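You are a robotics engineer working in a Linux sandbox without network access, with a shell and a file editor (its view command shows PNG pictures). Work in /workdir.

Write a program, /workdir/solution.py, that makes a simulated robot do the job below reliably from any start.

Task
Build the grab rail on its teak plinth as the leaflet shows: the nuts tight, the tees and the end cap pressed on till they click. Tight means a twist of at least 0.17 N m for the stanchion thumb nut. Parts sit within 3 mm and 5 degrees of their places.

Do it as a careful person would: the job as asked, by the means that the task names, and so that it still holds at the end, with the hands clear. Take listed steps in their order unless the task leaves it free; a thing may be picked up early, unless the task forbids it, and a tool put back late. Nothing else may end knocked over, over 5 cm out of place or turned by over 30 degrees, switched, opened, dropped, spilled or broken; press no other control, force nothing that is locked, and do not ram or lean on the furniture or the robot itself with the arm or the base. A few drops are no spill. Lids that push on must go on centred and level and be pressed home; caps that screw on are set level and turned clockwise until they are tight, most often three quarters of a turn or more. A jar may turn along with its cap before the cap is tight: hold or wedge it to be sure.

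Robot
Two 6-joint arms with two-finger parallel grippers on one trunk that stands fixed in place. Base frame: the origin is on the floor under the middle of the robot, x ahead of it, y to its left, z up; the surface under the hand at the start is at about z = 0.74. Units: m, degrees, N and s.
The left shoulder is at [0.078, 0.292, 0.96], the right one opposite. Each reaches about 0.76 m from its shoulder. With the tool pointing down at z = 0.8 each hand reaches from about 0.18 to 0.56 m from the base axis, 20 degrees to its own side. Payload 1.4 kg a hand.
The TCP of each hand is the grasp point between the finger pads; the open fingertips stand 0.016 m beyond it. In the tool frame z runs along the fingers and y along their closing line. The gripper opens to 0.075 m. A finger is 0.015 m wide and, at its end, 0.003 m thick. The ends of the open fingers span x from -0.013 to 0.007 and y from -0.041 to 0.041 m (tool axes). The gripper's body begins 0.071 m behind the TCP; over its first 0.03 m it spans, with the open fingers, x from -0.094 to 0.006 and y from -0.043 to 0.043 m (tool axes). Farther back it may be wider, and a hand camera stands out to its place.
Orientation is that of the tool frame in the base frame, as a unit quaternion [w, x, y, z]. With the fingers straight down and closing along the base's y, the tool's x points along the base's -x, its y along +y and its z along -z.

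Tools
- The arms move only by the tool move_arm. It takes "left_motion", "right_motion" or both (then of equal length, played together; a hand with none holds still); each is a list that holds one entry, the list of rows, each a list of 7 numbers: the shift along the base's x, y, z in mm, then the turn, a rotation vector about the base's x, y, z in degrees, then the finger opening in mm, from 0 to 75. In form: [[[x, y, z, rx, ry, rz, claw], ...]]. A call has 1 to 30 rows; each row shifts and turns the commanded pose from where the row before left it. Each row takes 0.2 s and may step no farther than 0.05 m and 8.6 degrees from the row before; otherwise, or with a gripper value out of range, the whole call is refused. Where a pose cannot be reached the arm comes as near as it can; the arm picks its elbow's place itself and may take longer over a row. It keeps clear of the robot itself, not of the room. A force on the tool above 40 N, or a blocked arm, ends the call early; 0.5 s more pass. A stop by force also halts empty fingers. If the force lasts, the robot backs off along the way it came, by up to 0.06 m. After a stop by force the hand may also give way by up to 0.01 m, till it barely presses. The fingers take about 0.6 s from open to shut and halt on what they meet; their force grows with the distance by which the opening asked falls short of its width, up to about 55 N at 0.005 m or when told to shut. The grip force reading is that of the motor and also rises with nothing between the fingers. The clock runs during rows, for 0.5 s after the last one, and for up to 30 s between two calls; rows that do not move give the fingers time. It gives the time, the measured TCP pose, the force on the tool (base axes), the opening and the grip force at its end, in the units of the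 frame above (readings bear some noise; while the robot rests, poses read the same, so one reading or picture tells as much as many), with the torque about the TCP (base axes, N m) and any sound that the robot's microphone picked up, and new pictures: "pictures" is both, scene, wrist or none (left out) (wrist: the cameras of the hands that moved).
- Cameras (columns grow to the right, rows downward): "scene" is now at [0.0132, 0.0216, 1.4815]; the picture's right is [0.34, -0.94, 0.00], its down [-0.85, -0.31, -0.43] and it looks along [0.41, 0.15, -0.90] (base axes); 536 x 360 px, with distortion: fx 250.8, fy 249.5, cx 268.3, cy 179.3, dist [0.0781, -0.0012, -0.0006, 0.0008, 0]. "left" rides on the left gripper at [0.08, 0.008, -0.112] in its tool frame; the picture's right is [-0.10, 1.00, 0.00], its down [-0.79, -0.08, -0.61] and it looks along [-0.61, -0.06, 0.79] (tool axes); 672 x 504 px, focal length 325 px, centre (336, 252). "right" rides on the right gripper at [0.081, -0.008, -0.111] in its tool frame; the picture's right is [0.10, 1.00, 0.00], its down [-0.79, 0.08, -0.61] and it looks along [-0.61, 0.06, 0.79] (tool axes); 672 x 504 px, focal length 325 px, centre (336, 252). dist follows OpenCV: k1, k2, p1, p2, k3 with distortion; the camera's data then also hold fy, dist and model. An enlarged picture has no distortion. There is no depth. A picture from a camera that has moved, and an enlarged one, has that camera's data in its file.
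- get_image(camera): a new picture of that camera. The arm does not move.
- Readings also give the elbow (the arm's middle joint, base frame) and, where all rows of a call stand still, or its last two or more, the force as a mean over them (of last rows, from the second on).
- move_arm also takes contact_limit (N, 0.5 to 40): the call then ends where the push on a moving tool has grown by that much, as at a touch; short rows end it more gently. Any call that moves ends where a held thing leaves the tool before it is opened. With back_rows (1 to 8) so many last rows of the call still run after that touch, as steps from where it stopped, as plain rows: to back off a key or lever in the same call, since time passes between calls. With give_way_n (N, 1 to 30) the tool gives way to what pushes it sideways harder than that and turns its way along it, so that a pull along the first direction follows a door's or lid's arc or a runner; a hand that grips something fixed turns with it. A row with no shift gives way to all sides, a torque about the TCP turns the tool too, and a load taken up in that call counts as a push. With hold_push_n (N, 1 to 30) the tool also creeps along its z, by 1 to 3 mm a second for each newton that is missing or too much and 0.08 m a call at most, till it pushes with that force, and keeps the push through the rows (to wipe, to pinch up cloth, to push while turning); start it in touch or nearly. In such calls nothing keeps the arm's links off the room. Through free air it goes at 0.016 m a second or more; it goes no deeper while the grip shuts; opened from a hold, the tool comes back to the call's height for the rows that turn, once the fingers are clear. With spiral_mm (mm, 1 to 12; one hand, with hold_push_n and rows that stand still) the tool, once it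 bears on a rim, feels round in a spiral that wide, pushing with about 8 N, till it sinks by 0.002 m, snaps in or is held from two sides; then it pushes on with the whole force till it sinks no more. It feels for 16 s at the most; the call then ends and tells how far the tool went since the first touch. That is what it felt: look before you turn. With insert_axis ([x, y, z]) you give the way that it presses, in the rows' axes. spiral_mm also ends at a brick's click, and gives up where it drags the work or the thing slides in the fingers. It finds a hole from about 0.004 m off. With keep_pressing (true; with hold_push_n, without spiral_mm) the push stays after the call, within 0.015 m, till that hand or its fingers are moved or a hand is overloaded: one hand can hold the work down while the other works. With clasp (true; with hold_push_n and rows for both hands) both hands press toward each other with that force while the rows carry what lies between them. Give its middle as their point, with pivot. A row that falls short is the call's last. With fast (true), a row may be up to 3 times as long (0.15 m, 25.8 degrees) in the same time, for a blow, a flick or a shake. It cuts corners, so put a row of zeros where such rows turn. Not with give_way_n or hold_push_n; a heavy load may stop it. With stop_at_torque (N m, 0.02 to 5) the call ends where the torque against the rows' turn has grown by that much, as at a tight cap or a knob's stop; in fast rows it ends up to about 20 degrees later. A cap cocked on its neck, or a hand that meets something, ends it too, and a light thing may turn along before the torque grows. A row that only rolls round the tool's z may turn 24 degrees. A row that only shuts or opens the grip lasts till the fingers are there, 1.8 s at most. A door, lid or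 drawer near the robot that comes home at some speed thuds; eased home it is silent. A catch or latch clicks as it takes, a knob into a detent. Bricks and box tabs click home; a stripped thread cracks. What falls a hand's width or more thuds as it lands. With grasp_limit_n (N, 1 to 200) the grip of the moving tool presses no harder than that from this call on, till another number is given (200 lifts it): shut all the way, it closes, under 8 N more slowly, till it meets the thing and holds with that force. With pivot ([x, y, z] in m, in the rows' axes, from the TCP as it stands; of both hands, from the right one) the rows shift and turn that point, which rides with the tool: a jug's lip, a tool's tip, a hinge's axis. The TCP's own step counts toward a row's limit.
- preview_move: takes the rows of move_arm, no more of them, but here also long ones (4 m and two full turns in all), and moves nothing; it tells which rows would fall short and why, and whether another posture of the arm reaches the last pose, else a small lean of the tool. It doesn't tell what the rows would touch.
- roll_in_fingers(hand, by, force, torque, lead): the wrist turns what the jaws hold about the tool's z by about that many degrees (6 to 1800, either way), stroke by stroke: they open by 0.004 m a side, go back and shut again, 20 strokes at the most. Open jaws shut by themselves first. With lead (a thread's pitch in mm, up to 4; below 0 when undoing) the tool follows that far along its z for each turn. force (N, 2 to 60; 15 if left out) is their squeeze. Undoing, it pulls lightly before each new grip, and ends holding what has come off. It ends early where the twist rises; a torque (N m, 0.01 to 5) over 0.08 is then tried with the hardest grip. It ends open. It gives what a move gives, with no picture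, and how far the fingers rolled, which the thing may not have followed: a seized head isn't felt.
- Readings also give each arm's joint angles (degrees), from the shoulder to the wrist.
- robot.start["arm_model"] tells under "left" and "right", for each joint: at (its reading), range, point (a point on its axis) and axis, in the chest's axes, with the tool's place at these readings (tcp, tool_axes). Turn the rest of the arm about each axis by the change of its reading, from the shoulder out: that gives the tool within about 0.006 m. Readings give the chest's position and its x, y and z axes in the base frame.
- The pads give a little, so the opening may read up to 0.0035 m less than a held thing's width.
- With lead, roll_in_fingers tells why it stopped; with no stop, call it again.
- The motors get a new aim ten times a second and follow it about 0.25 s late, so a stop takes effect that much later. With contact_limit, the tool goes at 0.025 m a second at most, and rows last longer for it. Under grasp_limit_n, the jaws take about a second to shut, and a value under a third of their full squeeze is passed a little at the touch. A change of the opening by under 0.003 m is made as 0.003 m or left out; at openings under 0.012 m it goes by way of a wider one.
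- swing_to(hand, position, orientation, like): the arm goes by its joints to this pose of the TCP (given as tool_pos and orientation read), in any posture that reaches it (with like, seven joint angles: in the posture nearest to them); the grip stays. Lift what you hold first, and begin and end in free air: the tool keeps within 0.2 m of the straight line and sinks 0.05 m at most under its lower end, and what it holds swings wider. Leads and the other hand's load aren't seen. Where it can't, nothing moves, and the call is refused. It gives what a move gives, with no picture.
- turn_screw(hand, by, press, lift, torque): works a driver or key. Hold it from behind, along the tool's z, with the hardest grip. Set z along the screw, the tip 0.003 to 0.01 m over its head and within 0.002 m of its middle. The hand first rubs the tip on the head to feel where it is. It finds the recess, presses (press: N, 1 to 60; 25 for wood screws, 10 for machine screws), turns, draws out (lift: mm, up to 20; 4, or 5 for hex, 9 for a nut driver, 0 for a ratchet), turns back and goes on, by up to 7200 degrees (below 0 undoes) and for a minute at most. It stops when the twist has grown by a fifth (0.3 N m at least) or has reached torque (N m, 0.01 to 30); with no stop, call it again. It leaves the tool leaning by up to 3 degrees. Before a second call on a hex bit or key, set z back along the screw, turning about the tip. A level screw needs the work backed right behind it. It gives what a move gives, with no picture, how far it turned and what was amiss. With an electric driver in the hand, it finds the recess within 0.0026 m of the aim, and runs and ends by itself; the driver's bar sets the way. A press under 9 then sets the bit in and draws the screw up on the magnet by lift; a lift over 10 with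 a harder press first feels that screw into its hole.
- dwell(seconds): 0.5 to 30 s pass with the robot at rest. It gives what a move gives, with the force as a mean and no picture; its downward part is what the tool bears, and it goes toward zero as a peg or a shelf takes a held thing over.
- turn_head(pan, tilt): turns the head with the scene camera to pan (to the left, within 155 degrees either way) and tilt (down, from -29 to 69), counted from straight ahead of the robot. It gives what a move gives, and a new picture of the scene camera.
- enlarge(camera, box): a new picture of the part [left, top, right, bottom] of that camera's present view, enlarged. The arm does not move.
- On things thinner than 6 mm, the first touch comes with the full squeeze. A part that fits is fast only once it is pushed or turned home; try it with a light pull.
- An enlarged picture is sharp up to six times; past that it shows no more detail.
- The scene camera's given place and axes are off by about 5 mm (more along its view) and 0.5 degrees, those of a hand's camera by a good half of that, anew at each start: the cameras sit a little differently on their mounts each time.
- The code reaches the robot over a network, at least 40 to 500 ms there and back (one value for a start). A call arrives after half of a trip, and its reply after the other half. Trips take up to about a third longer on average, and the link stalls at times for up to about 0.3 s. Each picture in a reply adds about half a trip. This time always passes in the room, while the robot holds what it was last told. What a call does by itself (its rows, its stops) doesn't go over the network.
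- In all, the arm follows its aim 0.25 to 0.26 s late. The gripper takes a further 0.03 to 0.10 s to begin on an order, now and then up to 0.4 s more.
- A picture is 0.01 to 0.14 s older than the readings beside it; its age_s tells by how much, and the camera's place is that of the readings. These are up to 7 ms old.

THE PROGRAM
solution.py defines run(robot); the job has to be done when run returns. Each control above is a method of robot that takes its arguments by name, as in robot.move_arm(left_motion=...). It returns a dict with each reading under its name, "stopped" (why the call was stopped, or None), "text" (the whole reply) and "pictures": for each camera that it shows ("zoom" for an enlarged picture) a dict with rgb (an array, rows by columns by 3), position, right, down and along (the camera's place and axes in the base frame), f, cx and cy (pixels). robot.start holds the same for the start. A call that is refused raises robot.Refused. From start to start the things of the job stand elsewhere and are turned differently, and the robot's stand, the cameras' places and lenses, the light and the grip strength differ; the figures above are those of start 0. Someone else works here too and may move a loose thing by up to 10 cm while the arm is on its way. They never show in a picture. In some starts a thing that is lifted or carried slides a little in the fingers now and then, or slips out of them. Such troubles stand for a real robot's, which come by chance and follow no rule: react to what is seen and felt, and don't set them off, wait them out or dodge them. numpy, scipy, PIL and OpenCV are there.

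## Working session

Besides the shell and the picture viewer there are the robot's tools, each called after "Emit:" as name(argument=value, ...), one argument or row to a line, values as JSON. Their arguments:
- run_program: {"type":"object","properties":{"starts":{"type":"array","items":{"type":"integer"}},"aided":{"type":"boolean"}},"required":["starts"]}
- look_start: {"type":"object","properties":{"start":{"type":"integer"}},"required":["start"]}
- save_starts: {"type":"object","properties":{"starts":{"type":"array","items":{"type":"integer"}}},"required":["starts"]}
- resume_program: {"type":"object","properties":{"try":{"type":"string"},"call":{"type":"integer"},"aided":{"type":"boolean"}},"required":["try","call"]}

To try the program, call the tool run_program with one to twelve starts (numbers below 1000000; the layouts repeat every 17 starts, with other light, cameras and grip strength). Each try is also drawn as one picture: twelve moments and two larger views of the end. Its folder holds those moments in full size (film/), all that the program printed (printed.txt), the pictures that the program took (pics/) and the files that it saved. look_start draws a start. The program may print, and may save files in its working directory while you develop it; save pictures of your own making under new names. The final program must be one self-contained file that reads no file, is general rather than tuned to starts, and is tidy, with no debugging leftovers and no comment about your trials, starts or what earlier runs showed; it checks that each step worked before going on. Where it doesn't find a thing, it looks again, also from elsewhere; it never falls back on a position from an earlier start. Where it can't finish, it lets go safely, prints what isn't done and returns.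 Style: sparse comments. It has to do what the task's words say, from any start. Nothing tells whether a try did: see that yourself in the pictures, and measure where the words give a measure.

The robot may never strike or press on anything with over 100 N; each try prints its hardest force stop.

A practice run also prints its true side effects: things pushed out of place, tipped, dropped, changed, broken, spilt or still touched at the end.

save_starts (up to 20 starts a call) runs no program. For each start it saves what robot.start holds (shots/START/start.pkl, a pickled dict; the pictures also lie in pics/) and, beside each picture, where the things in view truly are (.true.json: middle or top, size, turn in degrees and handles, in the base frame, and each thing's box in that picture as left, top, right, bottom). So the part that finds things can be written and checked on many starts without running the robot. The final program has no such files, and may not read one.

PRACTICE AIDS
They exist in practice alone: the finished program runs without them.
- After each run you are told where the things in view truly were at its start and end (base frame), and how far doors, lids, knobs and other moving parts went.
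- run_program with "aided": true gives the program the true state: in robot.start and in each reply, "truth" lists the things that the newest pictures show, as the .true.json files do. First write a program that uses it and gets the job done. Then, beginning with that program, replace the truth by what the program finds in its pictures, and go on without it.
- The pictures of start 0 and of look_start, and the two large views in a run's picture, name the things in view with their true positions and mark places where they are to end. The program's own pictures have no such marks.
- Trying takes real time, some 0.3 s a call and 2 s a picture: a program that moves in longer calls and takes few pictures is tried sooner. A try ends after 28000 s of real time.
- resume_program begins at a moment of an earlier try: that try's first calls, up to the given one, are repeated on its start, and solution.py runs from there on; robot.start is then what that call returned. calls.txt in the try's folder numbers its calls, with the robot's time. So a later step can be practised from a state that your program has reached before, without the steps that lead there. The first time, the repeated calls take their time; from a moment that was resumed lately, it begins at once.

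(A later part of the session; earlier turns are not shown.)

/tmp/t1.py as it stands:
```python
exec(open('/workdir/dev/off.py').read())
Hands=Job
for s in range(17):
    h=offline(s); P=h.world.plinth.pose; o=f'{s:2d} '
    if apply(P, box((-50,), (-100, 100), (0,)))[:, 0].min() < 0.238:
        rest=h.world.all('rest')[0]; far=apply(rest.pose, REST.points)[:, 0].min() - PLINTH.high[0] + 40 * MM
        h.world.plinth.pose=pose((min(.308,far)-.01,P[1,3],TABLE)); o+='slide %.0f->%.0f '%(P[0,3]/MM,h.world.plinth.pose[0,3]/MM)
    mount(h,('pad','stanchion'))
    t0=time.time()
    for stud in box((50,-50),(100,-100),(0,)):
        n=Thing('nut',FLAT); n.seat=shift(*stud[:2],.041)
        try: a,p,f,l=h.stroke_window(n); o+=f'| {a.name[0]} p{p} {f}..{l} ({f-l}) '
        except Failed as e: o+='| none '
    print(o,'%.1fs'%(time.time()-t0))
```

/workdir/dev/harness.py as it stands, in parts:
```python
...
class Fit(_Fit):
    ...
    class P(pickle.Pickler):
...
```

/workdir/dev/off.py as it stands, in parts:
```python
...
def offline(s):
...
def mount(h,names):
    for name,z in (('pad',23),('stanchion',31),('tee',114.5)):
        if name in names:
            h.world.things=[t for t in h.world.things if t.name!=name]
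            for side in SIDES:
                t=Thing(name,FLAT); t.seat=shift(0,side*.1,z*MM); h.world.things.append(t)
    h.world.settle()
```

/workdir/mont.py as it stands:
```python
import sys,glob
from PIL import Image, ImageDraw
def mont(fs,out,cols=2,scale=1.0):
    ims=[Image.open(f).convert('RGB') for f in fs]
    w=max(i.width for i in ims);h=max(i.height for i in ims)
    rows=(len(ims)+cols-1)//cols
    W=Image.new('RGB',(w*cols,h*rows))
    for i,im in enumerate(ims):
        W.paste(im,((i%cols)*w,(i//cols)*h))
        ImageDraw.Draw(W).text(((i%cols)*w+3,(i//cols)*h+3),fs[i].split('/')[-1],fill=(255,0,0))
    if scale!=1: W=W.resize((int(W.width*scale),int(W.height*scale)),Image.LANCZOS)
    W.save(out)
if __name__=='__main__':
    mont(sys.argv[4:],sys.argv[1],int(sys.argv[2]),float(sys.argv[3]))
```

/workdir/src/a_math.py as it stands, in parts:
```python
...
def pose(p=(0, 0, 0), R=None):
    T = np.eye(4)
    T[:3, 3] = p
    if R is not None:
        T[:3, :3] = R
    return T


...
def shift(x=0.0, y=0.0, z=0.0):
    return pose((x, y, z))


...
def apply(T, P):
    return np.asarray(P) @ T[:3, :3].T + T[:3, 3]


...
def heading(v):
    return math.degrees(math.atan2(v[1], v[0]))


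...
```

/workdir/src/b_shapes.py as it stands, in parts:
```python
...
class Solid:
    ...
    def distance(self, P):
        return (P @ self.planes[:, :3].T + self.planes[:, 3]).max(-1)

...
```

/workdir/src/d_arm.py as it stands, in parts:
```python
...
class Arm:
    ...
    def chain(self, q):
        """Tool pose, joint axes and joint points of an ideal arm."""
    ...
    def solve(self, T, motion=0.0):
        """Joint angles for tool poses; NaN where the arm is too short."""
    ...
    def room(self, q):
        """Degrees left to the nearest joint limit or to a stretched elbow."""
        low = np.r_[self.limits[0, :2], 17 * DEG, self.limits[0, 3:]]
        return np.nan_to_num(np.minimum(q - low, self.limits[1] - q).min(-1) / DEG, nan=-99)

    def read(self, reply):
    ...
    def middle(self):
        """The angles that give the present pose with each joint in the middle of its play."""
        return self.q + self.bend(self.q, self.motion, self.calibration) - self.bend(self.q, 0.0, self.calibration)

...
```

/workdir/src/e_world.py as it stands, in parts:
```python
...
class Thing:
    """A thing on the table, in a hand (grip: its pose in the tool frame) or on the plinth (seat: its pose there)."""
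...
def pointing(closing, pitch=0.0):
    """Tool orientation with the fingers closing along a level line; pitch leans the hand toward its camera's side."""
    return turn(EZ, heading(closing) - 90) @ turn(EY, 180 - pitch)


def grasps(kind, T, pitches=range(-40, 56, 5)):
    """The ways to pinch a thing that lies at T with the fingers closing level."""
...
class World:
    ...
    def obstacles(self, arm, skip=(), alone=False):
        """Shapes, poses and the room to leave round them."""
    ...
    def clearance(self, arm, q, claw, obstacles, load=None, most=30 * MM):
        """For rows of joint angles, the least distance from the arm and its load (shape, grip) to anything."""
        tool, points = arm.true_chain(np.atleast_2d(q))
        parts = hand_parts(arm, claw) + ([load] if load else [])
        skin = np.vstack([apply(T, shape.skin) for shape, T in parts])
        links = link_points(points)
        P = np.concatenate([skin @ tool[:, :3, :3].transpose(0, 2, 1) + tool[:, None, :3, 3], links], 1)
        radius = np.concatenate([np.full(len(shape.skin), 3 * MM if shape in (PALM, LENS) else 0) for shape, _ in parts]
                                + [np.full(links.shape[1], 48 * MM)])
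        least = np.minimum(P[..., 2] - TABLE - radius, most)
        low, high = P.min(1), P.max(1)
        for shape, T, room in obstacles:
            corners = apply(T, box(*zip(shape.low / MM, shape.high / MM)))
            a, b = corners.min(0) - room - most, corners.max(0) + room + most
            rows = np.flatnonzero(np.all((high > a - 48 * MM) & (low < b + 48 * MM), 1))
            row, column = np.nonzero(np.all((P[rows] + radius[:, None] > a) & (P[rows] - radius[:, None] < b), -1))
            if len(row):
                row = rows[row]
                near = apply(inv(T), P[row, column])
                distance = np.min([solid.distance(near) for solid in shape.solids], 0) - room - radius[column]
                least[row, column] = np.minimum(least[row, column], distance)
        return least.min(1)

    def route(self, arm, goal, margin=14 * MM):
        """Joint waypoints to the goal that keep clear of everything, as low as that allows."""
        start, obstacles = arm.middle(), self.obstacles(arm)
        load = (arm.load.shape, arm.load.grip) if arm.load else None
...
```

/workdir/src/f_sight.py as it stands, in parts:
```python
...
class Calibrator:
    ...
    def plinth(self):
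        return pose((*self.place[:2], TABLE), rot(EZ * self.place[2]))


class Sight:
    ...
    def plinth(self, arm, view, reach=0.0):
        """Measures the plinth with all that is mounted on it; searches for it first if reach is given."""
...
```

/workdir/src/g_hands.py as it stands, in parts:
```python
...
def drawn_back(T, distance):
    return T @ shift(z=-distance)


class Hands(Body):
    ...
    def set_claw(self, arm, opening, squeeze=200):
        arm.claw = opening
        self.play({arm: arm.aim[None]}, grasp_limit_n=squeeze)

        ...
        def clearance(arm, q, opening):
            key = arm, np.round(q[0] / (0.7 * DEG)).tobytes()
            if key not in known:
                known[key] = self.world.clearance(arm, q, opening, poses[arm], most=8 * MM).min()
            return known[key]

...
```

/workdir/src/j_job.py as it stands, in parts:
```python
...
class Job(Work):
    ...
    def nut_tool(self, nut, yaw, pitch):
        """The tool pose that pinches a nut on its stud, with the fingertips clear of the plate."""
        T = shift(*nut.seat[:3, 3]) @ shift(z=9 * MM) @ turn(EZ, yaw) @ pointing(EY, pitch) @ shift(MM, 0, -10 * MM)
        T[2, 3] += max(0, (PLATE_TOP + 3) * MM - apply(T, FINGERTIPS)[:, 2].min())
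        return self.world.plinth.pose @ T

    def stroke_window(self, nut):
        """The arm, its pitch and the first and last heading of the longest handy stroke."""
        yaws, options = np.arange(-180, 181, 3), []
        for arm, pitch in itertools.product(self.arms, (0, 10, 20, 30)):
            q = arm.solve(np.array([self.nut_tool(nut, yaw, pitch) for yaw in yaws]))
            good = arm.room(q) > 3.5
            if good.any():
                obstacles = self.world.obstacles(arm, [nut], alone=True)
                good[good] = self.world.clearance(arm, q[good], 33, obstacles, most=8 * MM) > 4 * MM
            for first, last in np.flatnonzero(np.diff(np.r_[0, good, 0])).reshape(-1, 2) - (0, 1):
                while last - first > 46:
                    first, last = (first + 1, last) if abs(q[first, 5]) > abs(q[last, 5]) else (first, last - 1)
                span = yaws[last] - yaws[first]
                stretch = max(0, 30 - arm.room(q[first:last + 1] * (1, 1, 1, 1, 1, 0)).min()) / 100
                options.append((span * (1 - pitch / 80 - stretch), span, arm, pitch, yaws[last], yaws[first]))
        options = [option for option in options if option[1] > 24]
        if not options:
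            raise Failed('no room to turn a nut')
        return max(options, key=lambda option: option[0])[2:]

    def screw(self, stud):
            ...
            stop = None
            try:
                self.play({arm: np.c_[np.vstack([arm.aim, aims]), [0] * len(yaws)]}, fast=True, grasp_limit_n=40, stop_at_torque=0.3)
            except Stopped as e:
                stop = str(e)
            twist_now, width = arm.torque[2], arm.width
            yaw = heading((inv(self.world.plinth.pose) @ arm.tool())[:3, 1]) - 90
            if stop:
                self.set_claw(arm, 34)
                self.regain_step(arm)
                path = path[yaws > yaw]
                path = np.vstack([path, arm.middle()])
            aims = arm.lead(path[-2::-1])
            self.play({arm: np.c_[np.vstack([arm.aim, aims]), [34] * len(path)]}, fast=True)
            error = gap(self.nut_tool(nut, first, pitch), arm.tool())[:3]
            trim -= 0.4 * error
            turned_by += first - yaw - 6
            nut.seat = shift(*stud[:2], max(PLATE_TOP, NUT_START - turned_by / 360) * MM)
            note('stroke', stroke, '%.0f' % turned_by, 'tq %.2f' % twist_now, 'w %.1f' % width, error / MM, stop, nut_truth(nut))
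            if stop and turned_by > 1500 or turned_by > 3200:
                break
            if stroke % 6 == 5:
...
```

```bash
cd /workdir && cat > /tmp/t2.py <<'EOF'
exec(open('/workdir/dev/off.py').read())
Hands=Job
for s,x in ((11,.28),(2,.298),(3,None)):
    h=offline(s); P=h.world.plinth.pose
    if x: h.world.plinth.pose=pose((x,P[1,3],TABLE))
    mount(h,('pad','stanchion'))
    for stud,a in (((-.05,-.1),h.left),((-.05,.1),h.right),((-.05,.1),h.left)):
        n=Thing('nut',FLAT); n.seat=shift(*stud[:2],.041); yaws=np.arange(-180,181,4)
        print(s,stud,a.name,apply(h.world.plinth.pose,(*stud,0))[:2]); obs=h.world.obstacles(a,[n],alone=True)
        for pitch in (-10,0,10,20,30):
            q=a.solve(np.array([h.nut_tool(n,y,pitch) for y in yaws])); o=''
            low=np.r_[a.limits[0,:2],17*DEG,a.limits[0,3:]]
            for qq in q:
                r=np.minimum(qq-low,a.limits[1]-qq)/DEG
                if np.isnan(r).any(): o+='?'
                elif r.min()<3.5: o+=str(r.argmin()+1)
                else:
                    c1=h.world.clearance(a,qq,33,obs[:1],most=.008)[0]; c2=h.world.clearance(a,qq,33,obs[1:],most=.008)[0]
                    o+='P' if c1<0 else 'o' if c2<.001 else 'p' if c1<.004 else ',' if c2<.004 else '.'
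            print('%3d'%pitch,o)
print(h.left.limits/DEG)
EOF
python3 /tmp/t2.py
```

```text
11 (-0.05, -0.1) left [0.23 0.02]
-10 PPPPPPPPPPPPPPPPPPPPp...,,,,oooooooooooooooo,.,ooooooooooooooo666666666666666666666666666PP
  0 PPPPPPPPPPPPPPPPPPPP,....,,,,oooooPPPPPPPPPPPPPPPPPPPPPPPPPPo66666666666666666666666666666P
 10 66PPPPPPPPPPPPPPPPPp,,....,,,,oPPPPPPPPPPPPPPPPPPPPPPPPPPPPP6666666666666666666666666666666
 20 666PPPPPPPPPPPPPPPp,,.......,pPPPPPPPPPPPPPPPPPPPPPPPPPPPP666666666666666666666666666666666
 30 66666,ooooPPoooooo,,........pPPPPPPPPPPPPPPPPPPPPPPPPPPPP6666666666666666666666666666666666
11 (-0.05, 0.1) right [0.23 0.22]
-10 PPPP66666666666666666666666666666oooo3???????????????????????????????????????????????????PP
  0 ??P6666666666666666666666666666666P????????????????????????????????????????????????????????
 10 ???????????????????????????????????????????????????????????????????????????????????????????
 20 ??????????????????????????????????????????????3PPPPPPPPPPPPPPP,.......,,pPPPPPPP3??????????
 30 ????????????????????????????????????????????PPPPPPPPPPPPPPPPPPp........,,oooooPPPoo????????
11 (-0.05, 0.1) left [0.23 0.22]
-10 66666PPPPPPPPPPPPPPPp...,,,,oooooooooooooooo,.,oooooooooooooooo,,,,...pPP666666666666666666
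  0 6666666PPPPPPPPPPPPP,....,,,,oooooPPPPPPPPPPPPPPPPPPPPPPPPPPoo,,,,....,66666666666666666666
 10 6666666666PPPPPPPPPp,,....,,,,oPPPPPPPPPPPPPPPPPPPPPPPPPPPPPPPP,,...66666666666666666666666
 20 666666666666PPPPPPp,,.......,pPPPPPPPPPPPPPPPPPPPPPPPPPPPPPPPPPp..6666666666666666666666666
 30 666666666666666ooo,,........pPPPPPPPPPPPPPPPPPPPPPPPPPPPPPPPPPP6666666666666666666666666666
2 (-0.05, -0.1) left [0.25 0.01]
-10 PPPPPPPPPPPPPPPPPP......,,,,oooooooooooooooo,.,ooooooooooooooo6666666666666666666666666666P
  0 6PPPPPPPPPPPPPPPp.,,,....,,,,oooooooooooPPPPPPPPPPPPPPooooooo666666666666666666666666666666
 10 66PPPPPPPPPPPPppoo,,,,....,,,,oooPPPPPPPPPPPPPPPPPPPPPPPPPPP6666666666666666666666666666666
 20 6666...ppp,,oooooo,,,.......,,,oPPPPPPPPPPPPPPPPPPPPPPPPPPP66666666666666666666666666666666
 30 66666,oooooooooooo,,...........PPPPPPPPPPPPPPPPPPPPPPPPPP6666666666666666666666666666666666
2 (-0.05, 0.1) right [0.25 0.21]
-10 PPP666666666666666666666666666666oooo3??????????????????????????????????????????????????PPP
  0 PPP666666666666666666666666666666ooo??????????????????????????????????????????????????????P
 10 ???????????????????????????????????????????????????????????????????????????????????????????
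 20 ?????????????????????????????????????????????PPPPPPPPPPPPPPo,,,.......,,,oooooo,,??????????
 30 ???????????????????????????????????????????PPPPPPPPPPPPPPPPP...........,,oooooooooo????????
2 (-0.05, 0.1) left [0.25 0.21]
-10 666666PPPPPPPPPPPP......,,,,oooooooooooooooo,.,oooooooooooooooo,,,,.....6666666666666666666
  0 66666666PPPPPPPPp.,,,....,,,,oooooooooooPPPPPPPPPPPPPPoooooooo,,,,....666666666666666666666
 10 6666666666PPPPppoo,,,,....,,,,oooPPPPPPPPPPPPPPPPPPPPPPPPPPPo,,,,...66666666666666666666666
 20 666666666666oooooo,,,.......,,,oPPPPPPPPPPPPPPPPPPPPPPPPPPPPPp,...6666666666666666666666666
 30 66666666666666oooo,,...........PPPPPPPPPPPPPPPPPPPPPPPPPPPPPPp..666666666666666666666666666
3 (-0.05, -0.1) left [ 0.27 -0.01]
-10 66PPPPPPPPPPPPp..........,,,oooooooooooooooo,.,oooooooooooooooo,666666666666666666666666666
  0 666.pppppppp......,,,....,,,,ooooooooooooooo,.,ooooooooooooooo,6666666666666666666666666666
 10 6666..........,,oo,,,,....,,,,oooooooooPPPPPPPPPPPPPPPPPPoooo,66666666666666666666666666666
 20 666666....,,oooooo,,,........,,oooooPPPPPPPPPPPPPPPPPPPPPPPP,666666666666666666666666666666
 30 6666666ooooooooooo,,...............pPPPPPPPPPPPPPPPPPPPPPPP66666666666666666666666666666666
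3 (-0.05, 0.1) right [0.29 0.19]
-10 ....66666666666666666666666666666oooo????????????????????????????????????????????????????..
  0 ?3.6666666666666666666666666666666o????????????????????????????????????????????????????????
 10 ???????????????????????????????????????????????????????????????????????????????????????????
 20 ??????????????????????????????????????????????PPPPPPPPoooooo,,,.......,,,ooooooo???????????
 30 ????????????????????????????????????????????PPPPPPPPPPPp...,...........,,ooooooooo?????????
3 (-0.05, 0.1) left [0.29 0.19]
-10 666666666................,,,oooooooooooooooo,.,oooooooooooooooo,,,.......666666666666666666
  0 6666666666........,,,....,,,,ooooooooooooooo,.,ooooooooooooooo,,,,....,,6666666666666666666
 10 666666666666..,,oo,,,,....,,,,ooooooooooooo,ppppooooooooooooo,,,,....,666666666666666666666
 20 66666666666666oooo,,,........,,oooooo,.pPPPPPPPPPPPPPPPPoooo,,......66666666666666666666666
 30 6666666666666666oo,,..................pPPPPPPPPPPPPPPPPPP.........6666666666666666666666666
[[-148.  -88.    2.  -88.    2. -118.]
 [ 173.  118.  175.   88.  178.  118.]]
```

```bash
cd /workdir && python3 - <<'EOF'
p='src/e_world.py'; s=open(p).read()
s=s.replace('''                least[row, column] = np.minimum(least[row, column], distance)
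        return least.min(1)
''','''                least[row, column] = np.minimum(least[row, column], distance)
        # The robot keeps its hands off its own plate by the poses that it reads.
        read, skin = arm.chain(np.atleast_2d(q))[0], np.vstack([apply(arm.mount, LENS.points), PALM.skin[::3]])
        plate = ROBOT_PLATE.solids[0].distance(skin @ read[:, :3, :3].transpose(0, 2, 1) + read[:, None, :3, 3])
        return np.minimum(least.min(1), plate.min(1) - 2 * MM)
''')
open(p,'w').write(s)
p='src/j_job.py'; s=open(p).read()
s=s.replace("pointing(EY, pitch) @ shift(MM, 0, -10 * MM)\n        T[2, 3] += max(0, (PLATE_TOP + 3) * MM - apply(T, FINGERTIPS)[:, 2].min())",
"pointing(EY, pitch) @ shift(MM, 0, -10 * MM)\n        T[2, 3] += nut.seat[2, 3] + (6 - pitch / 10) * MM - apply(T, FINGERTIPS)[:, 2].min()")
s=s.replace("(0, 10, 20, 30)):\n            q = arm.solve(np.array([self.nut_tool","(-10, 0, 10, 20, 30)):\n            q = arm.solve(np.array([self.nut_tool")
s=s.replace("q[good], 33, obstacles, most=8 * MM) > 4 * MM","q[good], 31, obstacles, most=8 * MM) > 2 * MM")
s=s.replace("1 - pitch / 80 - stretch","1 - abs(pitch) / 80 - stretch").replace("[34] * len(path)","[32] * len(path)").replace("set_claw(arm, 34)","set_claw(arm, 32)")
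s=s.replace("""        yaws, options = np.arange(-180, 181, 3), []
""","""        yaws, options = np.arange(-180, 181, 3), []
        seat, nut.seat = nut.seat, shift(*nut.seat[:2, 3], PLATE_TOP * MM)
""").replace("""        options = [option for option in options if option[1] > 24]""","""        nut.seat = seat
        options = [option for option in options if option[1] > 24]""")
open(p,'w').write(s)
EOF
python3 /tmp/t1.py
```

```text
 0 | l p0 60..-78 (138) | l p0 33..-105 (138) | l p0 -72..-132 (60) | r p0 177..72 (105)  2.6s
 1 | l p0 42..-96 (138) | r p0 102..-36 (138) | l p0 -72..-156 (84) | l p0 -72..-174 (102)  2.7s
 2 slide 254->298 | l p0 51..-87 (138) | l p0 30..-108 (138) | l p0 -72..-114 (42) | l p0 -72..-114 (42)  2.9s
 3 | l p0 57..-81 (138) | r p0 108..-30 (138) | l p0 -72..-141 (69) | r p0 150..72 (78)  2.6s
 4 slide 239->298 | l p0 51..-87 (138) | l p0 30..-108 (138) | l p0 -72..-114 (42) | l p0 -72..-114 (42)  2.7s
 5 | l p0 63..-75 (138) | l p0 39..-99 (138) | l p30 63..-75 (138) | r p0 168..72 (96)  2.1s
 6 slide 287->298 | l p0 45..-93 (138) | r p0 108..-30 (138) | l p0 -72..-114 (42) | l p0 -72..-114 (42)  2.7s
 7 | l p0 54..-84 (138) | r p0 105..-33 (138) | l p30 48..-90 (138) | r p0 162..72 (90)  2.1s
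 8 | l p0 48..-90 (138) | r p0 108..-30 (138) | l p0 -72..-138 (66) | l p0 -72..-138 (66)  2.7s
 9 slide 258->298 | l p0 45..-93 (138) | r p0 108..-30 (138) | l p0 -72..-114 (42) | l p0 -72..-114 (42)  3.0s
10 | l p0 60..-78 (138) | l p0 36..-102 (138) | l p30 57..-81 (138) | r p0 168..72 (96)  2.1s
11 slide 217->280 | l p0 51..-87 (138) | l p0 30..-108 (138) | r p20 105..66 (39) | l p20 -66..-105 (39)  2.7s
12 | l p0 45..-93 (138) | r p0 102..-36 (138) | l p30 39..-99 (138) | l p0 -72..-171 (99)  2.4s
13 slide 236->282 | l p0 48..-90 (138) | l p0 30..-108 (138) | l p10 -69..-105 (36) | l p10 -69..-105 (36)  2.8s
14 | l p0 57..-81 (138) | l p0 30..-108 (138) | l p0 -72..-138 (66) | r p0 171..72 (99)  2.3s
15 | l p0 57..-81 (138) | l p0 33..-105 (138) | l p30 51..-87 (138) | l p0 -72..-165 (93)  2.1s
16 | l p0 30..-108 (138) | r p0 96..-42 (138) | l p0 -72..-141 (69) | l p0 -72..-180 (108)  2.8s
```

Emit:
run_program(
  starts=[11,1],
  aided=true,
)

```text
start 11: the program crashed; ended at 204 s after 148 calls; force stops 0; side effects: none; picture: runs/028_start11/film.png
truly, at the start (base frame, m): teak plinth middle [0.217, 0.118, 0.763], turned -87.0 degrees; stanchion pad middle [0.224, 0.321, 0.744], turned -95.0 degrees; rail stanchion middle [0.231, 0.411, 0.773], turned -93.0 degrees; stanchion pad middle [0.208, -0.088, 0.744], turned -91.0 degrees; rail stanchion middle [0.225, -0.175, 0.773], turned 71.0 degrees; leather grip middle [0.416, 0.163, 0.769], turned -172.0 degrees; grab rail tube middle [0.358, 0.163, 0.764], turned -172.0 degrees; tee fitting middle [0.41, 0.43, 0.755], turned 44.0 degrees; tee fitting middle [0.392, -0.048, 0.765], turned -93.0 degrees; stanchion thumb nut middle [0.482, 0.41, 0.747], turned -22.0 degrees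; stanchion thumb nut middle [0.442, 0.314, 0.747], turned 79.0 degrees; stanchion thumb nut middle [0.443, -0.139, 0.747], turned -167.0 degrees; stanchion thumb nut middle [0.334, -0.142, 0.747], turned -82.0 degrees; rail end cap middle [0.447, -0.025, 0.753], turned 141.0 degrees; tube rest middle [0.388, 0.159, 0.755], turned -82.0 degrees; blue vinyl bolster middle [0.275, -0.318, 0.759], turned 0.0 degrees
truly, at the end (base frame, m): teak plinth middle [0.287, 0.119, 0.763], turned -88.0 degrees; stanchion pad middle [0.283, 0.219, 0.767], turned -88.0 degrees; rail stanchion middle [0.282, 0.219, 0.804], turned -88.0 degrees; stanchion pad middle [0.29, 0.019, 0.767], turned -88.0 degrees; rail stanchion middle [0.225, -0.175, 0.773], turned 71.0 degrees; leather grip middle [0.438, 0.157, 0.768], turned -179.0 degrees; grab rail tube middle [0.379, 0.163, 0.764], turned -178.0 degrees; tee fitting middle [0.41, 0.43, 0.755], turned 44.0 degrees; tee fitting middle [0.392, -0.048, 0.765], turned -93.0 degrees; stanchion thumb nut middle [0.482, 0.41, 0.747], turned -22.0 degrees; stanchion thumb nut middle [0.442, 0.314, 0.747], turned 79.0 degrees; stanchion thumb nut middle [0.443, -0.139, 0.747], turned -167.0 degrees; stanchion thumb nut middle [0.334, -0.142, 0.747], turned -82.0 degrees; rail end cap middle [0.447, -0.025, 0.753], turned 141.0 degrees; teal vinyl pleat middle [0.19, -0.318, 0.756], turned 0.0 degrees; blue vinyl bolster middle [0.275, -0.318, 0.759], turned 0.0 degrees
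Traceback (most recent call last):
  File "solution.py", line 12, in run
    for side in SIDES: h.lay(name,side)
                       ~~~~~^^^^^^^^^^^
  File "/workdir/src/j_job.py", line 72, in lay
    arm, seat = self.bring(name, shift(0, side * 100 * MM, height * MM), (0, 180), drop, 21)
                ~~~~~~~~~~^^^^^^^^^^^^^^^^^^^^^^^^^^^^^^^^^^^^^^^^^^^^^^^^^^^^^^^^^^^^^^^^^^
  File "/workdir/src/h_work.py", line 91, in bring
    move = self.fetch(thing, final, (world.plinth.pose @ seat)[:3, 3])
  File "/workdir/src/h_work.py", line 57, in fetch
    self.pick(move.arm, thing, move.grasp)
    ~~~~~~~~~^^^^^^^^^^^^^^^^^^^^^^^^^^^^^
  File "/workdir/src/g_hands.py", line 170, in pick
    raise Failed(f'the fingers do not get round the {thing.name}')
<run_path>.Failed: the fingers do not get round the stanchion

start 1: the program crashed; ended at 401 s after 221 calls; force stops 0; side effects: none; picture: runs/028_start1/film.png
truly, at the start (base frame, m): teak plinth middle [0.355, 0.025, 0.763], turned -90.0 degrees; stanchion pad middle [0.345, 0.222, 0.744], turned -91.0 degrees; rail stanchion middle [0.341, 0.292, 0.773], turned -84.0 degrees; stanchion pad middle [0.324, -0.204, 0.744], turned -103.0 degrees; rail stanchion middle [0.338, -0.282, 0.773], turned -93.0 degrees; leather grip middle [0.532, 0.015, 0.769], turned 176.0 degrees; grab rail tube middle [0.475, 0.027, 0.764], turned 176.0 degrees; tee fitting middle [0.57, 0.338, 0.755], turned 41.0 degrees; tee fitting middle [0.445, -0.162, 0.755], turned -105.0 degrees; stanchion thumb nut middle [0.445, 0.344, 0.747], turned -58.0 degrees; stanchion thumb nut middle [0.653, 0.214, 0.747], turned -174.0 degrees; stanchion thumb nut middle [0.565, -0.311, 0.747], turned 158.0 degrees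; stanchion thumb nut middle [0.548, -0.124, 0.747], turned -65.0 degrees; rail end cap middle [0.442, -0.264, 0.753], turned 65.0 degrees; tube rest middle [0.504, 0.017, 0.755], turned -94.0 degrees; teal vinyl pleat middle [0.29, -0.418, 0.756], turned 0.0 degrees
truly, at the end (base frame, m): teak plinth middle [0.354, 0.026, 0.763], turned -90.0 degrees; stanchion pad middle [0.353, 0.126, 0.767], turned -89.0 degrees; rail stanchion middle [0.353, 0.126, 0.804], turned -90.0 degrees; stanchion pad middle [0.354, -0.075, 0.767], turned -89.0 degrees; rail stanchion middle [0.354, -0.074, 0.804], turned -89.0 degrees; leather grip middle [0.532, 0.015, 0.769], turned 176.0 degrees; grab rail tube middle [0.475, 0.027, 0.764], turned 176.0 degrees; tee fitting middle [0.57, 0.338, 0.755], turned 41.0 degrees; tee fitting middle [0.445, -0.162, 0.755], turned -105.0 degrees; stanchion thumb nut middle [0.403, 0.126, 0.782], turned -134.0 degrees; stanchion thumb nut middle [0.565, -0.311, 0.747], turned 158.0 degrees; stanchion thumb nut middle [0.548, -0.124, 0.747], turned -65.0 degrees; rail end cap middle [0.442, -0.264, 0.753], turned 65.0 degrees; tube rest middle [0.504, 0.017, 0.755], turned -94.0 degrees; grab rail leaflet middle [0.693, -0.063, 0.873], turned -90.0 degrees; blue vinyl bolster middle [0.375, -0.418, 0.759], turned 0.0 degrees
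Traceback (most recent call last):
  File "solution.py", line 15, in run
    h.set_nut(stud); checkpoint(h,f'n{k}'); h.screw(stud)
    ~~~~~~~~~^^^^^^
  File "/workdir/src/j_job.py", line 79, in set_nut
    arm, seat = self.bring('nut', seat, range(0, 360, 20), STUD_TOP - NUT_START, 26)
                ~~~~~~~~~~^^^^^^^^^^^^^^^^^^^^^^^^^^^^^^^^^^^^^^^^^^^^^^^^^^^^^^^^^^
  File "/workdir/src/h_work.py", line 91, in bring
    move = self.fetch(thing, final, (world.plinth.pose @ seat)[:3, 3])
  File "/workdir/src/h_work.py", line 54, in fetch
    move, direct = self.plan(thing, final, toward)
                   ~~~~~~~~~^^^^^^^^^^^^^^^^^^^^^^
  File "/workdir/src/h_work.py", line 47, in plan
    raise Failed(f'no way to take the {thing.name} to its place')
<run_path>.Failed: no way to take the nut to its place
```

```bash
cd /workdir && grep -v "   fit" runs/028_start11/notes.txt | cut -c1-170 | tail -48; echo; grep -v "   fit" runs/028_start1/notes.txt | cut -c1-210 | tail -42
```

```text
[38 74s] drag [ 2.  -1.   0.   4.8  2.8  0. ] [array([ 5.9, -0.4,  0.8]), array([9.2, 4.1, 0.6])]
[48 89s] things ['pad', 'stanchion', 'pad', 'stanchion', 'grip', 'tube', 'tee', 'tee', 'nut', 'nut', 'nut', 'nut', 'cap', 'rest', 'leaflet']
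[48 89s] CHECKPOINT room 48
[61 105s] TRUTH left pad rel [ 1.6  1.2 -2.9] plinth [-0.7 -3.1  2.6] yaw 1
[63 107s] TRUTH left pad rel [ 1.9  0.9 -2.8] plinth [-0.8 -2.7  2.3] yaw 1
[65 108s] TRUTH left pad rel [ 1.1  0.6 -3.1] plinth [-0.7 -2.6  2.4] yaw 0
[65 108s] line_up 0 [-1.6 -0.5 24.5 -1.6 -0.  24.2] [-0.1  0.2  0.3]
[67 110s] TRUTH left pad rel [ 1.   0.7 -3.3] plinth [ 0.1 -1.9  2.6] yaw 0
[67 110s] line_up 1 [ 2.6 -1.7 25.   2.6 -1.  25.3] [ 0.2 -0.2  0.4]
[69 112s] TRUTH left pad rel [ 1.1  0.4 -3.5] plinth [-0.2 -1.9  2.7] yaw 1
[69 112s] line_up 2 [ 0.2  0.6 23.5  0.2  0.3 24.4] [-0.  -0.5 -0.2]
[71 114s] TRUTH left pad rel [ 1.5  0.5 -3.1] plinth [-0.9 -2.3  2.3] yaw 1
[71 114s] ENTRY pad 23 13.3 [ 0.6 -0.2  1. ]
[75 118s] LEFT pad [ 0.2  0.2  0.8 -0.2  0.4  0.1]
[86 131s] TRUTH left pad rel [-0.4 -0.2 -3.5] plinth [-1.1 -1.4  2.8] yaw 1
[88 133s] TRUTH left pad rel [ 0.7  0.  -3.5] plinth [-1.3 -0.9  2.4] yaw 1
[90 134s] TRUTH left pad rel [-0.3 -0.1 -2.9] plinth [-1.8 -1.5  2.3] yaw 1
[90 134s] line_up 0 [ 1.2  0.7 26.8  1.2  1.  26.3] [0.  0.2 0.2]
[92 136s] TRUTH left pad rel [-0.4 -0.1 -3. ] plinth [-1.9 -1.5  2.4] yaw 1
[92 136s] line_up 1 [ 1.1  0.6 26.6  1.1  0.9 26.3] [-0.   0.2  0.2]
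[94 137s] TRUTH left pad rel [ 0.2  0.1 -2.6] plinth [-1.9 -1.5  2.3] yaw 1
[94 137s] line_up 2 [-0.3  1.2 23.4 -0.3  1.  24.2] [-0.3 -0.5 -0.1]
[96 139s] TRUTH left pad rel [-0.5 -0.2 -3.1] plinth [-1.8 -1.8  2.7] yaw 1
[96 139s] line_up 3 [-1.1  1.9 22.9 -1.   1.6 23.7] [-0.5 -0.4 -0.2]
[98 141s] TRUTH left pad rel [ 0.1  0.5 -3. ] plinth [-2.  -1.9  2.7] yaw 1
[98 141s] line_up 4 [ 2.4 -1.9 25.9  2.5 -1.5 24.9] [0.4 0.6 0.3]
[100 142s] TRUTH left pad rel [ 0.4 -0.2 -3.4] plinth [-1.5 -0.9  2.6] yaw 1
[100 142s] line_up 5 [-0.3  0.8 24.9 -0.3  0.7 25.1] [-0.1 -0.1 -0. ]
[102 145s] TRUTH left pad rel [-0.5 -0.3 -2.9] plinth [-1.8 -1.2  2. ] yaw 1
[102 145s] ENTRY pad 23 22.5 [-3.4  3.3  2.7]
[104 151s] TRUTH left pad rel [ 0.3 -0.3 -3. ] plinth [-1.5 -0.6  2.5] yaw 1
[104 151s] WIGGLE 16.5 [-5.3  3.   0.6]
[108 156s] LEFT pad [-0.3  0.   0.6 -0.1  0.4  0.2]
[121 172s] TRUTH left stanchion rel [ 1.7  0.5 -2.5] plinth [-2.9 -2.   2.2] yaw -6
[123 174s] TRUTH left stanchion rel [ 0.7  0.6 -2.9] plinth [-2.5 -2.2  2.6] yaw -6
[125 176s] TRUTH left stanchion rel [ 0.9  1.  -3. ] plinth [-2.7 -2.6  2.9] yaw -6
[125 176s] line_up 0 [-1.7  1.3 15.2 -1.7  1.1 15.7] [-0.2 -0.3 -0.1]
[127 178s] TRUTH left stanchion rel [ 1.  -0.3 -2.1] plinth [-2.7 -1.6  2.9] yaw -7
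[127 178s] line_up 1 [ 0.6 -1.9 17.4  0.6 -0.8 17.6] [-0.  -0.1  0.6]
[129 179s] TRUTH left stanchion rel [-0.   0.9 -2.6] plinth [-1.6 -1.5  3. ] yaw -6
[129 179s] line_up 2 [-1.1  1.8 16.7 -1.1  2.  17. ] [ 0.1 -0.1  0.1]
[131 181s] TRUTH left stanchion rel [ 0.9  1.2 -2.4] plinth [-2.9 -2.2  2.6] yaw -6
[131 181s] line_up 3 [-0.6  2.7 16.8 -0.6  2.  17. ] [-0.  -0.1 -0.4]
[133 183s] TRUTH left stanchion rel [ 1.3  1.2 -2.3] plinth [-3.1 -2.1  2.7] yaw -6
[133 183s] line_up 4 [-0.2  0.3 17.1 -0.2  0.5 17.1] [-0.2  0.   0.1]
[135 185s] TRUTH left stanchion rel [ 0.6  1.1 -2.6] plinth [-2.1 -1.8  2.8] yaw -6
[135 185s] ENTRY stanchion 15 3.9 [ 0.3 -0.7 -1.1]
[139 189s] LEFT stanchion [-0.5  0.2  0.9 -0.  -0.   0.3]

[131 209s] TRUTH right stanchion rel [ 0.7 -0.4 -3.1] plinth [-10.2  -0.7   2.3] yaw 24
[133 211s] TRUTH right stanchion rel [ 0.2 -0.9 -3.6] plinth [-8.2 -0.6  2.9] yaw 23
[135 213s] TRUTH right stanchion rel [ 0.4 -0.8 -3.1] plinth [-9.2  0.9  2.8] yaw 24
[135 213s] line_up 0 [-0.2 -1.4 14.7 -0.2 -1.8 14.3] [-0.2  0.2 -0.2]
[137 216s] TRUTH right stanchion rel [ 0.9 -0.8 -3.5] plinth [-10.7   0.9   2.4] yaw 23
[137 216s] line_up 1 [-0.1 -0.8 13.1 -0.1 -0.6 13. ] [-0.1  0.   0.1]
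[139 218s] TRUTH right stanchion rel [ 0.3 -1.3 -2.5] plinth [-10.4   0.7   2.1] yaw 23
[139 218s] ENTRY stanchion 15 2.1 [ 1.  -0.6 -0.9]
[143 223s] LEFT stanchion [-0.1  0.   0.1 -0.   0.   0.2]
[143 223s] CHECKPOINT st 143
[159 247s] TRUTH left nut rel [ 0.2 -0.2 -2.4] plinth [-10.1   0.3   2.8] yaw -23
[161 249s] TRUTH left nut rel [ 0.2 -0.  -2.7] plinth [-10.6   1.2   1.9] yaw -22
[163 251s] TRUTH left nut rel [-0.3  0.4 -2.7] plinth [-10.6   0.9   2.3] yaw -22
[163 251s] line_up 0 [-1.5  1.4  5.9] [-0.   0.1  0. ]
[165 254s] TRUTH left nut rel [ 0.4 -0.  -1.9] plinth [-10.9   1.1   2.3] yaw -22
[165 254s] line_up 1 [-0.9  1.1  6.7] [-0.2 -0.2 -0. ]
[167 256s] TRUTH left nut rel [ 0.5 -0.2 -2. ] plinth [-11.    0.2   2.9] yaw -22
[167 256s] line_up 2 [-0.   0.   7.6] [ 0.1 -0.2 -0.3]
[169 258s] TRUTH left nut rel [ 4.8 -2.4 -8.3] plinth [-11.6   0.2   1.9] yaw -23
[169 258s] ENTRY nut 5.0 -5.8 [0.4 0.1 5. ]
[172 262s] LEFT nut [-0.3  0.3  0.6  0.   0.1 -0. ]
[172 262s] CHECKPOINT n0 172
[172 262s] window left 0 42 -96
[182 283s] stroke 0 132 tq 0.05 w 23.5 [-1.1  1.  -2.2] None ('48.0', 130.0)
[184 290s] stroke 1 264 tq 0.09 w 23.9 [-0.2  1.5 -1.9] None ('47.0', -8.0)
[186 297s] stroke 2 395 tq 0.09 w 23.5 [-0.6  0.9 -1.4] None ('47.0', -144.0)
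[188 304s] stroke 3 527 tq 0.08 w 23.7 [ 0.2  1.1 -0.4] None ('46.0', 78.0)
[190 312s] stroke 4 659 tq 0.04 w 23.7 [-0.6  0.3  0.2] None ('46.0', -59.0)
[192 319s] stroke 5 791 tq 0.13 w 23.3 [-0.1  0.7 -0.3] None ('46.0', 162.0)
[195 327s] stroke 6 923 tq 0.07 w 23.9 [-0.5  0.  -0.1] None ('45.0', 25.0)
[197 334s] stroke 7 1054 tq 0.06 w 23.3 [-0.8 -1.   0.6] None ('45.0', -113.0)
[199 341s] stroke 8 1186 tq 0.07 w 23.7 [-0.8 -1.5  0.7] None ('45.0', 110.0)
[201 348s] stroke 9 1317 tq 0.12 w 23.5 [-0.3 -0.8  0.4] None ('44.0', -27.0)
[203 355s] stroke 10 1449 tq 0.08 w 23.5 [-1.  -0.2 -0.1] None ('44.0', -166.0)
[205 362s] stroke 11 1580 tq 0.10 w 23.9 [-1.  -0.3 -0.1] None ('43.0', 57.0)
[208 370s] stroke 12 1712 tq 0.08 w 23.5 [ 0.2  0.  -0.7] None ('43.0', -81.0)
[210 377s] stroke 13 1844 tq 0.05 w 23.9 [-0.5  0.2 -0. ] None ('43.0', 141.0)
[212 384s] stroke 14 1976 tq 0.08 w 23.5 [-0.5  0.2 -0.2] None ('42.0', 5.0)
[214 392s] stroke 15 2106 tq 0.35 w 23.7 [ 0.7  1.6 -0.6] None ('42.0', -128.0)
[215 394s] REPLY move_arm stopped in row 4 (left hand): the torque grew by the amount asked; the commanded pose is now the measured one
[218 398s] stroke 16 2113 tq -0.16 w 23.3 [ 0.5 -1.8  0.9] stopped in row 4 (left hand): the torque grew by the amount asked; the commanded pose is now the measured one ('42.0', -134.0)
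[221 401s] nut seat [ 50.1 100.1  34.6]
```

```bash
cd /workdir && cat >> dev/off.py <<'EOF'
def load(path):
    class U(pickle.Unpickler):
        def persistent_load(s,k): return KINDS[k[6:]] if k.startswith('KINDS:') else globals()[k]
    return U(open('/workdir/runs/'+path,'rb')).load()[1]
EOF
cat > /tmp/t3.py <<'EOF'
exec(open('/workdir/dev/off.py').read())
h=load('028_start1/ck_n0.pkl')
for t in h.world.things: print(t.name,t.middle*1000,t.seat is not None)
thing=min(h.world.all('nut'),key=lambda t:t.middle[1]); a=h.right
G=grasps(thing.kind,thing.pose); obs=h.world.obstacles(a,[thing],alone=True)
for g in G[::7]:
    T=thing.pose@g.tool; q=a.solve(np.array([shift(z=.004)@T,drawn_back(T,.045),shift(z=.022)@T]))
    if a.room(q).min()>2: print('%.0f %.0f'%(heading(-T[:3,0]),math.degrees(math.acos(-T[2,2]))),a.room(q),h.world.clearance(a,q,g.opening,obs)*1000,h.world.clearance(a,q,g.opening,[])*1000)
EOF
python3 /tmp/t3.py | head -50; grep -v "   fit" runs/028_start11/notes.txt | cut -c1-250 | head -12; tail -12 runs/028_start11/calls.txt; tail -4 runs/028_start11/notes.txt; python3 mont.py pics/m.png 2 1 runs/028_start1/fits/0167.jpg runs/028_start1/fits/0169.jpg $(ls runs/028_start11/fits/*.jpg | tail -1) $(ls runs/028_start11/film/* | tail -1)
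```

```text
plinth [343.52  24.99 765.27] False
pad [344.21 124.99 766.91] True
stanchion [344.02 124.94 803.91] True
pad [342.82 -75.   766.63] True
stanchion [342.63 -75.05 803.63] True
grip [532.  15. 769.] False
tube [475.  27. 764.] False
tee [570. 338. 755.] False
tee [ 445. -162.  755.] False
nut [394.1  124.61 788.17] True
nut [653. 214. 747.] False
nut [ 565. -311.  747.] False
nut [ 548. -124.  747.] False
cap [ 442. -264.  753.] False
rest [504.  17. 755.] False
leaflet [705.31  43.02 872.  ] False
-0 30 [71.03 76.8  73.25] [ 5.76 26.81 23.76] [ 5.76 30.   23.76]
10 35 [73.17 69.7  75.59] [ 5.76 24.88 23.76] [ 5.76 30.   23.76]
20 5 [17.22 14.82 14.56] [ 5.91 30.   23.91] [ 5.91 30.   23.91]
20 40 [68.53 65.25 68.53] [-1.23 17.93 16.77] [ 5.76 30.   23.76]
30 10 [35.12 32.26 33.65] [ 5.79 30.   23.79] [ 5.79 30.   23.79]
30 45 [58.65 56.94 58.65] [-12.9   12.04   5.1 ] [ 5.76 30.   23.76]
40 15 [44.41 40.03 41.62] [ 5.79 30.   23.79] [ 5.79 30.   23.79]
40 50 [47.95 45.76 47.95] [-24.76   0.17  -6.76] [ 5.77 30.   23.77]
50 20 [48.18 43.56 45.39] [ 5.78 28.35 23.79] [ 5.78 30.   23.79]
50 55 [37.15 34.9  37.15] [-22.93 -16.11 -19.92] [ 3.08 24.89 21.08]
60 25 [47.86 42.61 45.08] [ 5.79 26.51 23.79] [ 5.79 30.   23.79]
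70 30 [40.69 36.53 40.11] [ 5.79 27.29 23.79] [ 5.79 30.   23.79]
80 0 [25.67 18.66 22.8 ] [ 6.49 30.   24.49] [ 6.49 30.   24.49]
80 35 [27.15 23.52 27.14] [ 5.8  29.21 23.8 ] [ 5.8 30.  23.8]
90 30 [17.95  4.03 15.74] [-19.14  -5.48 -13.01] [ 5.79 30.   23.79]
90 5 [27.52 21.62 25.59] [ 5.9  30.   23.91] [ 5.9  30.   23.91]
100 25 [27.54 28.6  27.54] [ 3.16 20.11  9.29] [ 5.78 30.   23.78]
100 10 [15.55 14.65 15.55] [ 5.79 30.   23.79] [ 5.79 30.   23.79]
110 20 [15.1  17.03 15.09] [ 5.77 30.   23.77] [ 5.77 30.   23.77]
120 15 [2.9  4.26 2.89] [ 5.77 28.51 23.77] [ 5.77 30.   23.77]
-120 25 [12.71 15.21 12.71] [-11.15  14.47   5.44] [ 5.79 30.   23.79]
-110 20 [22.77 24.72 22.78] [-2.28 20.28 12.71] [ 5.79 30.   23.8 ]
-110 15 [10.77  9.51 10.77] [ 5.78 16.28 15.86] [ 5.78 30.   23.78]
-100 15 [31.81 25.74 29.73] [ 5.8  27.31 19.48] [ 5.8 30.  23.8]
-100 20 [18.94 11.77 17.97] [ 5.77 30.   23.78] [ 5.77 30.   23.78]
-90 10 [25.04 17.66 22.32] [ 5.8 30.  23.8] [ 5.8 30.  23.8]
-90 25 [26.32 18.25 23.47] [ 5.77 30.   23.77] [ 5.77 30.   23.77]
-80 5 [20.98 12.66 18.  ] [ 6.08 30.   24.09] [ 6.08 30.   24.09]
-80 30 [35.59 28.5  32.84] [ 5.77 17.2  23.77] [ 5.77 30.   23.77]
-70 0 [20.75 13.55 18.33] [ 6.49 30.   24.49] [ 6.49 30.   24.49]
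-70 35 [47.49 41.75 45.48] [ 5.76 30.   23.76] [ 5.76 30.   23.76]
-60 5 [26.12 20.32 23.63] [ 5.9 30.  23.9] [ 5.9 30.  23.9]
-60 40 [55.1  54.13 55.11] [ 5.75 28.42 23.75] [ 5.75 30.   23.75]
-50 10 [34.91 29.82 32.06] [ 5.78 30.   23.78] [ 5.78 30.   23.78]
[5 10s] things ['plinth', 'pad', 'stanchion', 'pad', 'stanchion', 'grip', 'tube', 'tee', 'tee', 'nut', 'nut', 'nut', 'nut', 'cap', 'rest', 'leaflet'] [120. 495.]
[22 40s] CHECKPOINT cal 22
[32 59s] studs [5.3, 5.3]
[33 63s] drag [-21.5   1.8  -0.  -12.2  -0.3   0. ] [array([-6.9, -0.6,  0.9]), array([-11.4,  -6.5,  -0.1])]
[34 66s] drag [-6.2  1.3 -0.   0.3 -0.8  0. ] [array([-8.2, -1. ,  0.3]), array([-8.4, -4. ,  0.3])]
[35 68s] drag [ 2.1  0.6 -0.   3.9  1.3  0. ] [array([-1.4, -0.7, -2.6]), array([ 2.5,  2.4, -2.2])]
[36 70s] drag [ 8.  -1.2  0.   8.8  2.5  0. ] [array([ 5. ,  0.2, -0.4]), array([10.5,  5.9, -0.2])]
[37 72s] drag [ 7.1 -1.7  0.   7.6  2.4  0. ] [array([ 6. , -0.4, -0.1]), array([9.3, 4.2, 1.1])]
[38 74s] drag [ 2.  -1.   0.   4.8  2.8  0. ] [array([ 5.9, -0.4,  0.8]), array([9.2, 4.1, 0.6])]
[48 89s] things ['pad', 'stanchion', 'pad', 'stanchion', 'grip', 'tube', 'tee', 'tee', 'nut', 'nut', 'nut', 'nut', 'cap', 'rest', 'leaflet']
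[48 89s] CHECKPOINT room 48
[61 105s] TRUTH left pad rel [ 1.6  1.2 -2.9] plinth [-0.7 -3.1  2.6] yaw 1
137 187.2 s move_arm
138 188.7 s move_arm
139 188.8 s get_image
140 192.8 s move_arm
141 196.9 s move_arm
142 197.0 s get_image
143 199.1 s move_arm
144 199.2 s get_image
145 201.7 s move_arm
146 202.5 s move_arm
147 203.4 s move_arm
148 204.2 s move_arm
[142 197s]    fit stanchion share 0.87 n 167 [ 0.5  0.6 -2.6] [-0.1 -0.4 -0.3]
[142 197s]    fit stanchion share 0.87 n 166 [ 0.5  0.6 -2.6] [-0.1 -0.3  1.7]
[144 199s]    fit stanchion share 0.77 n 168 [ 0.8 -0.1 -0.5] [-0.4 -0.4 -0.3]
[144 199s]    fit stanchion share 0.77 n 168 [ 0.8 -0.1 -0.5] [-0.4 -0.4  1.6]
```

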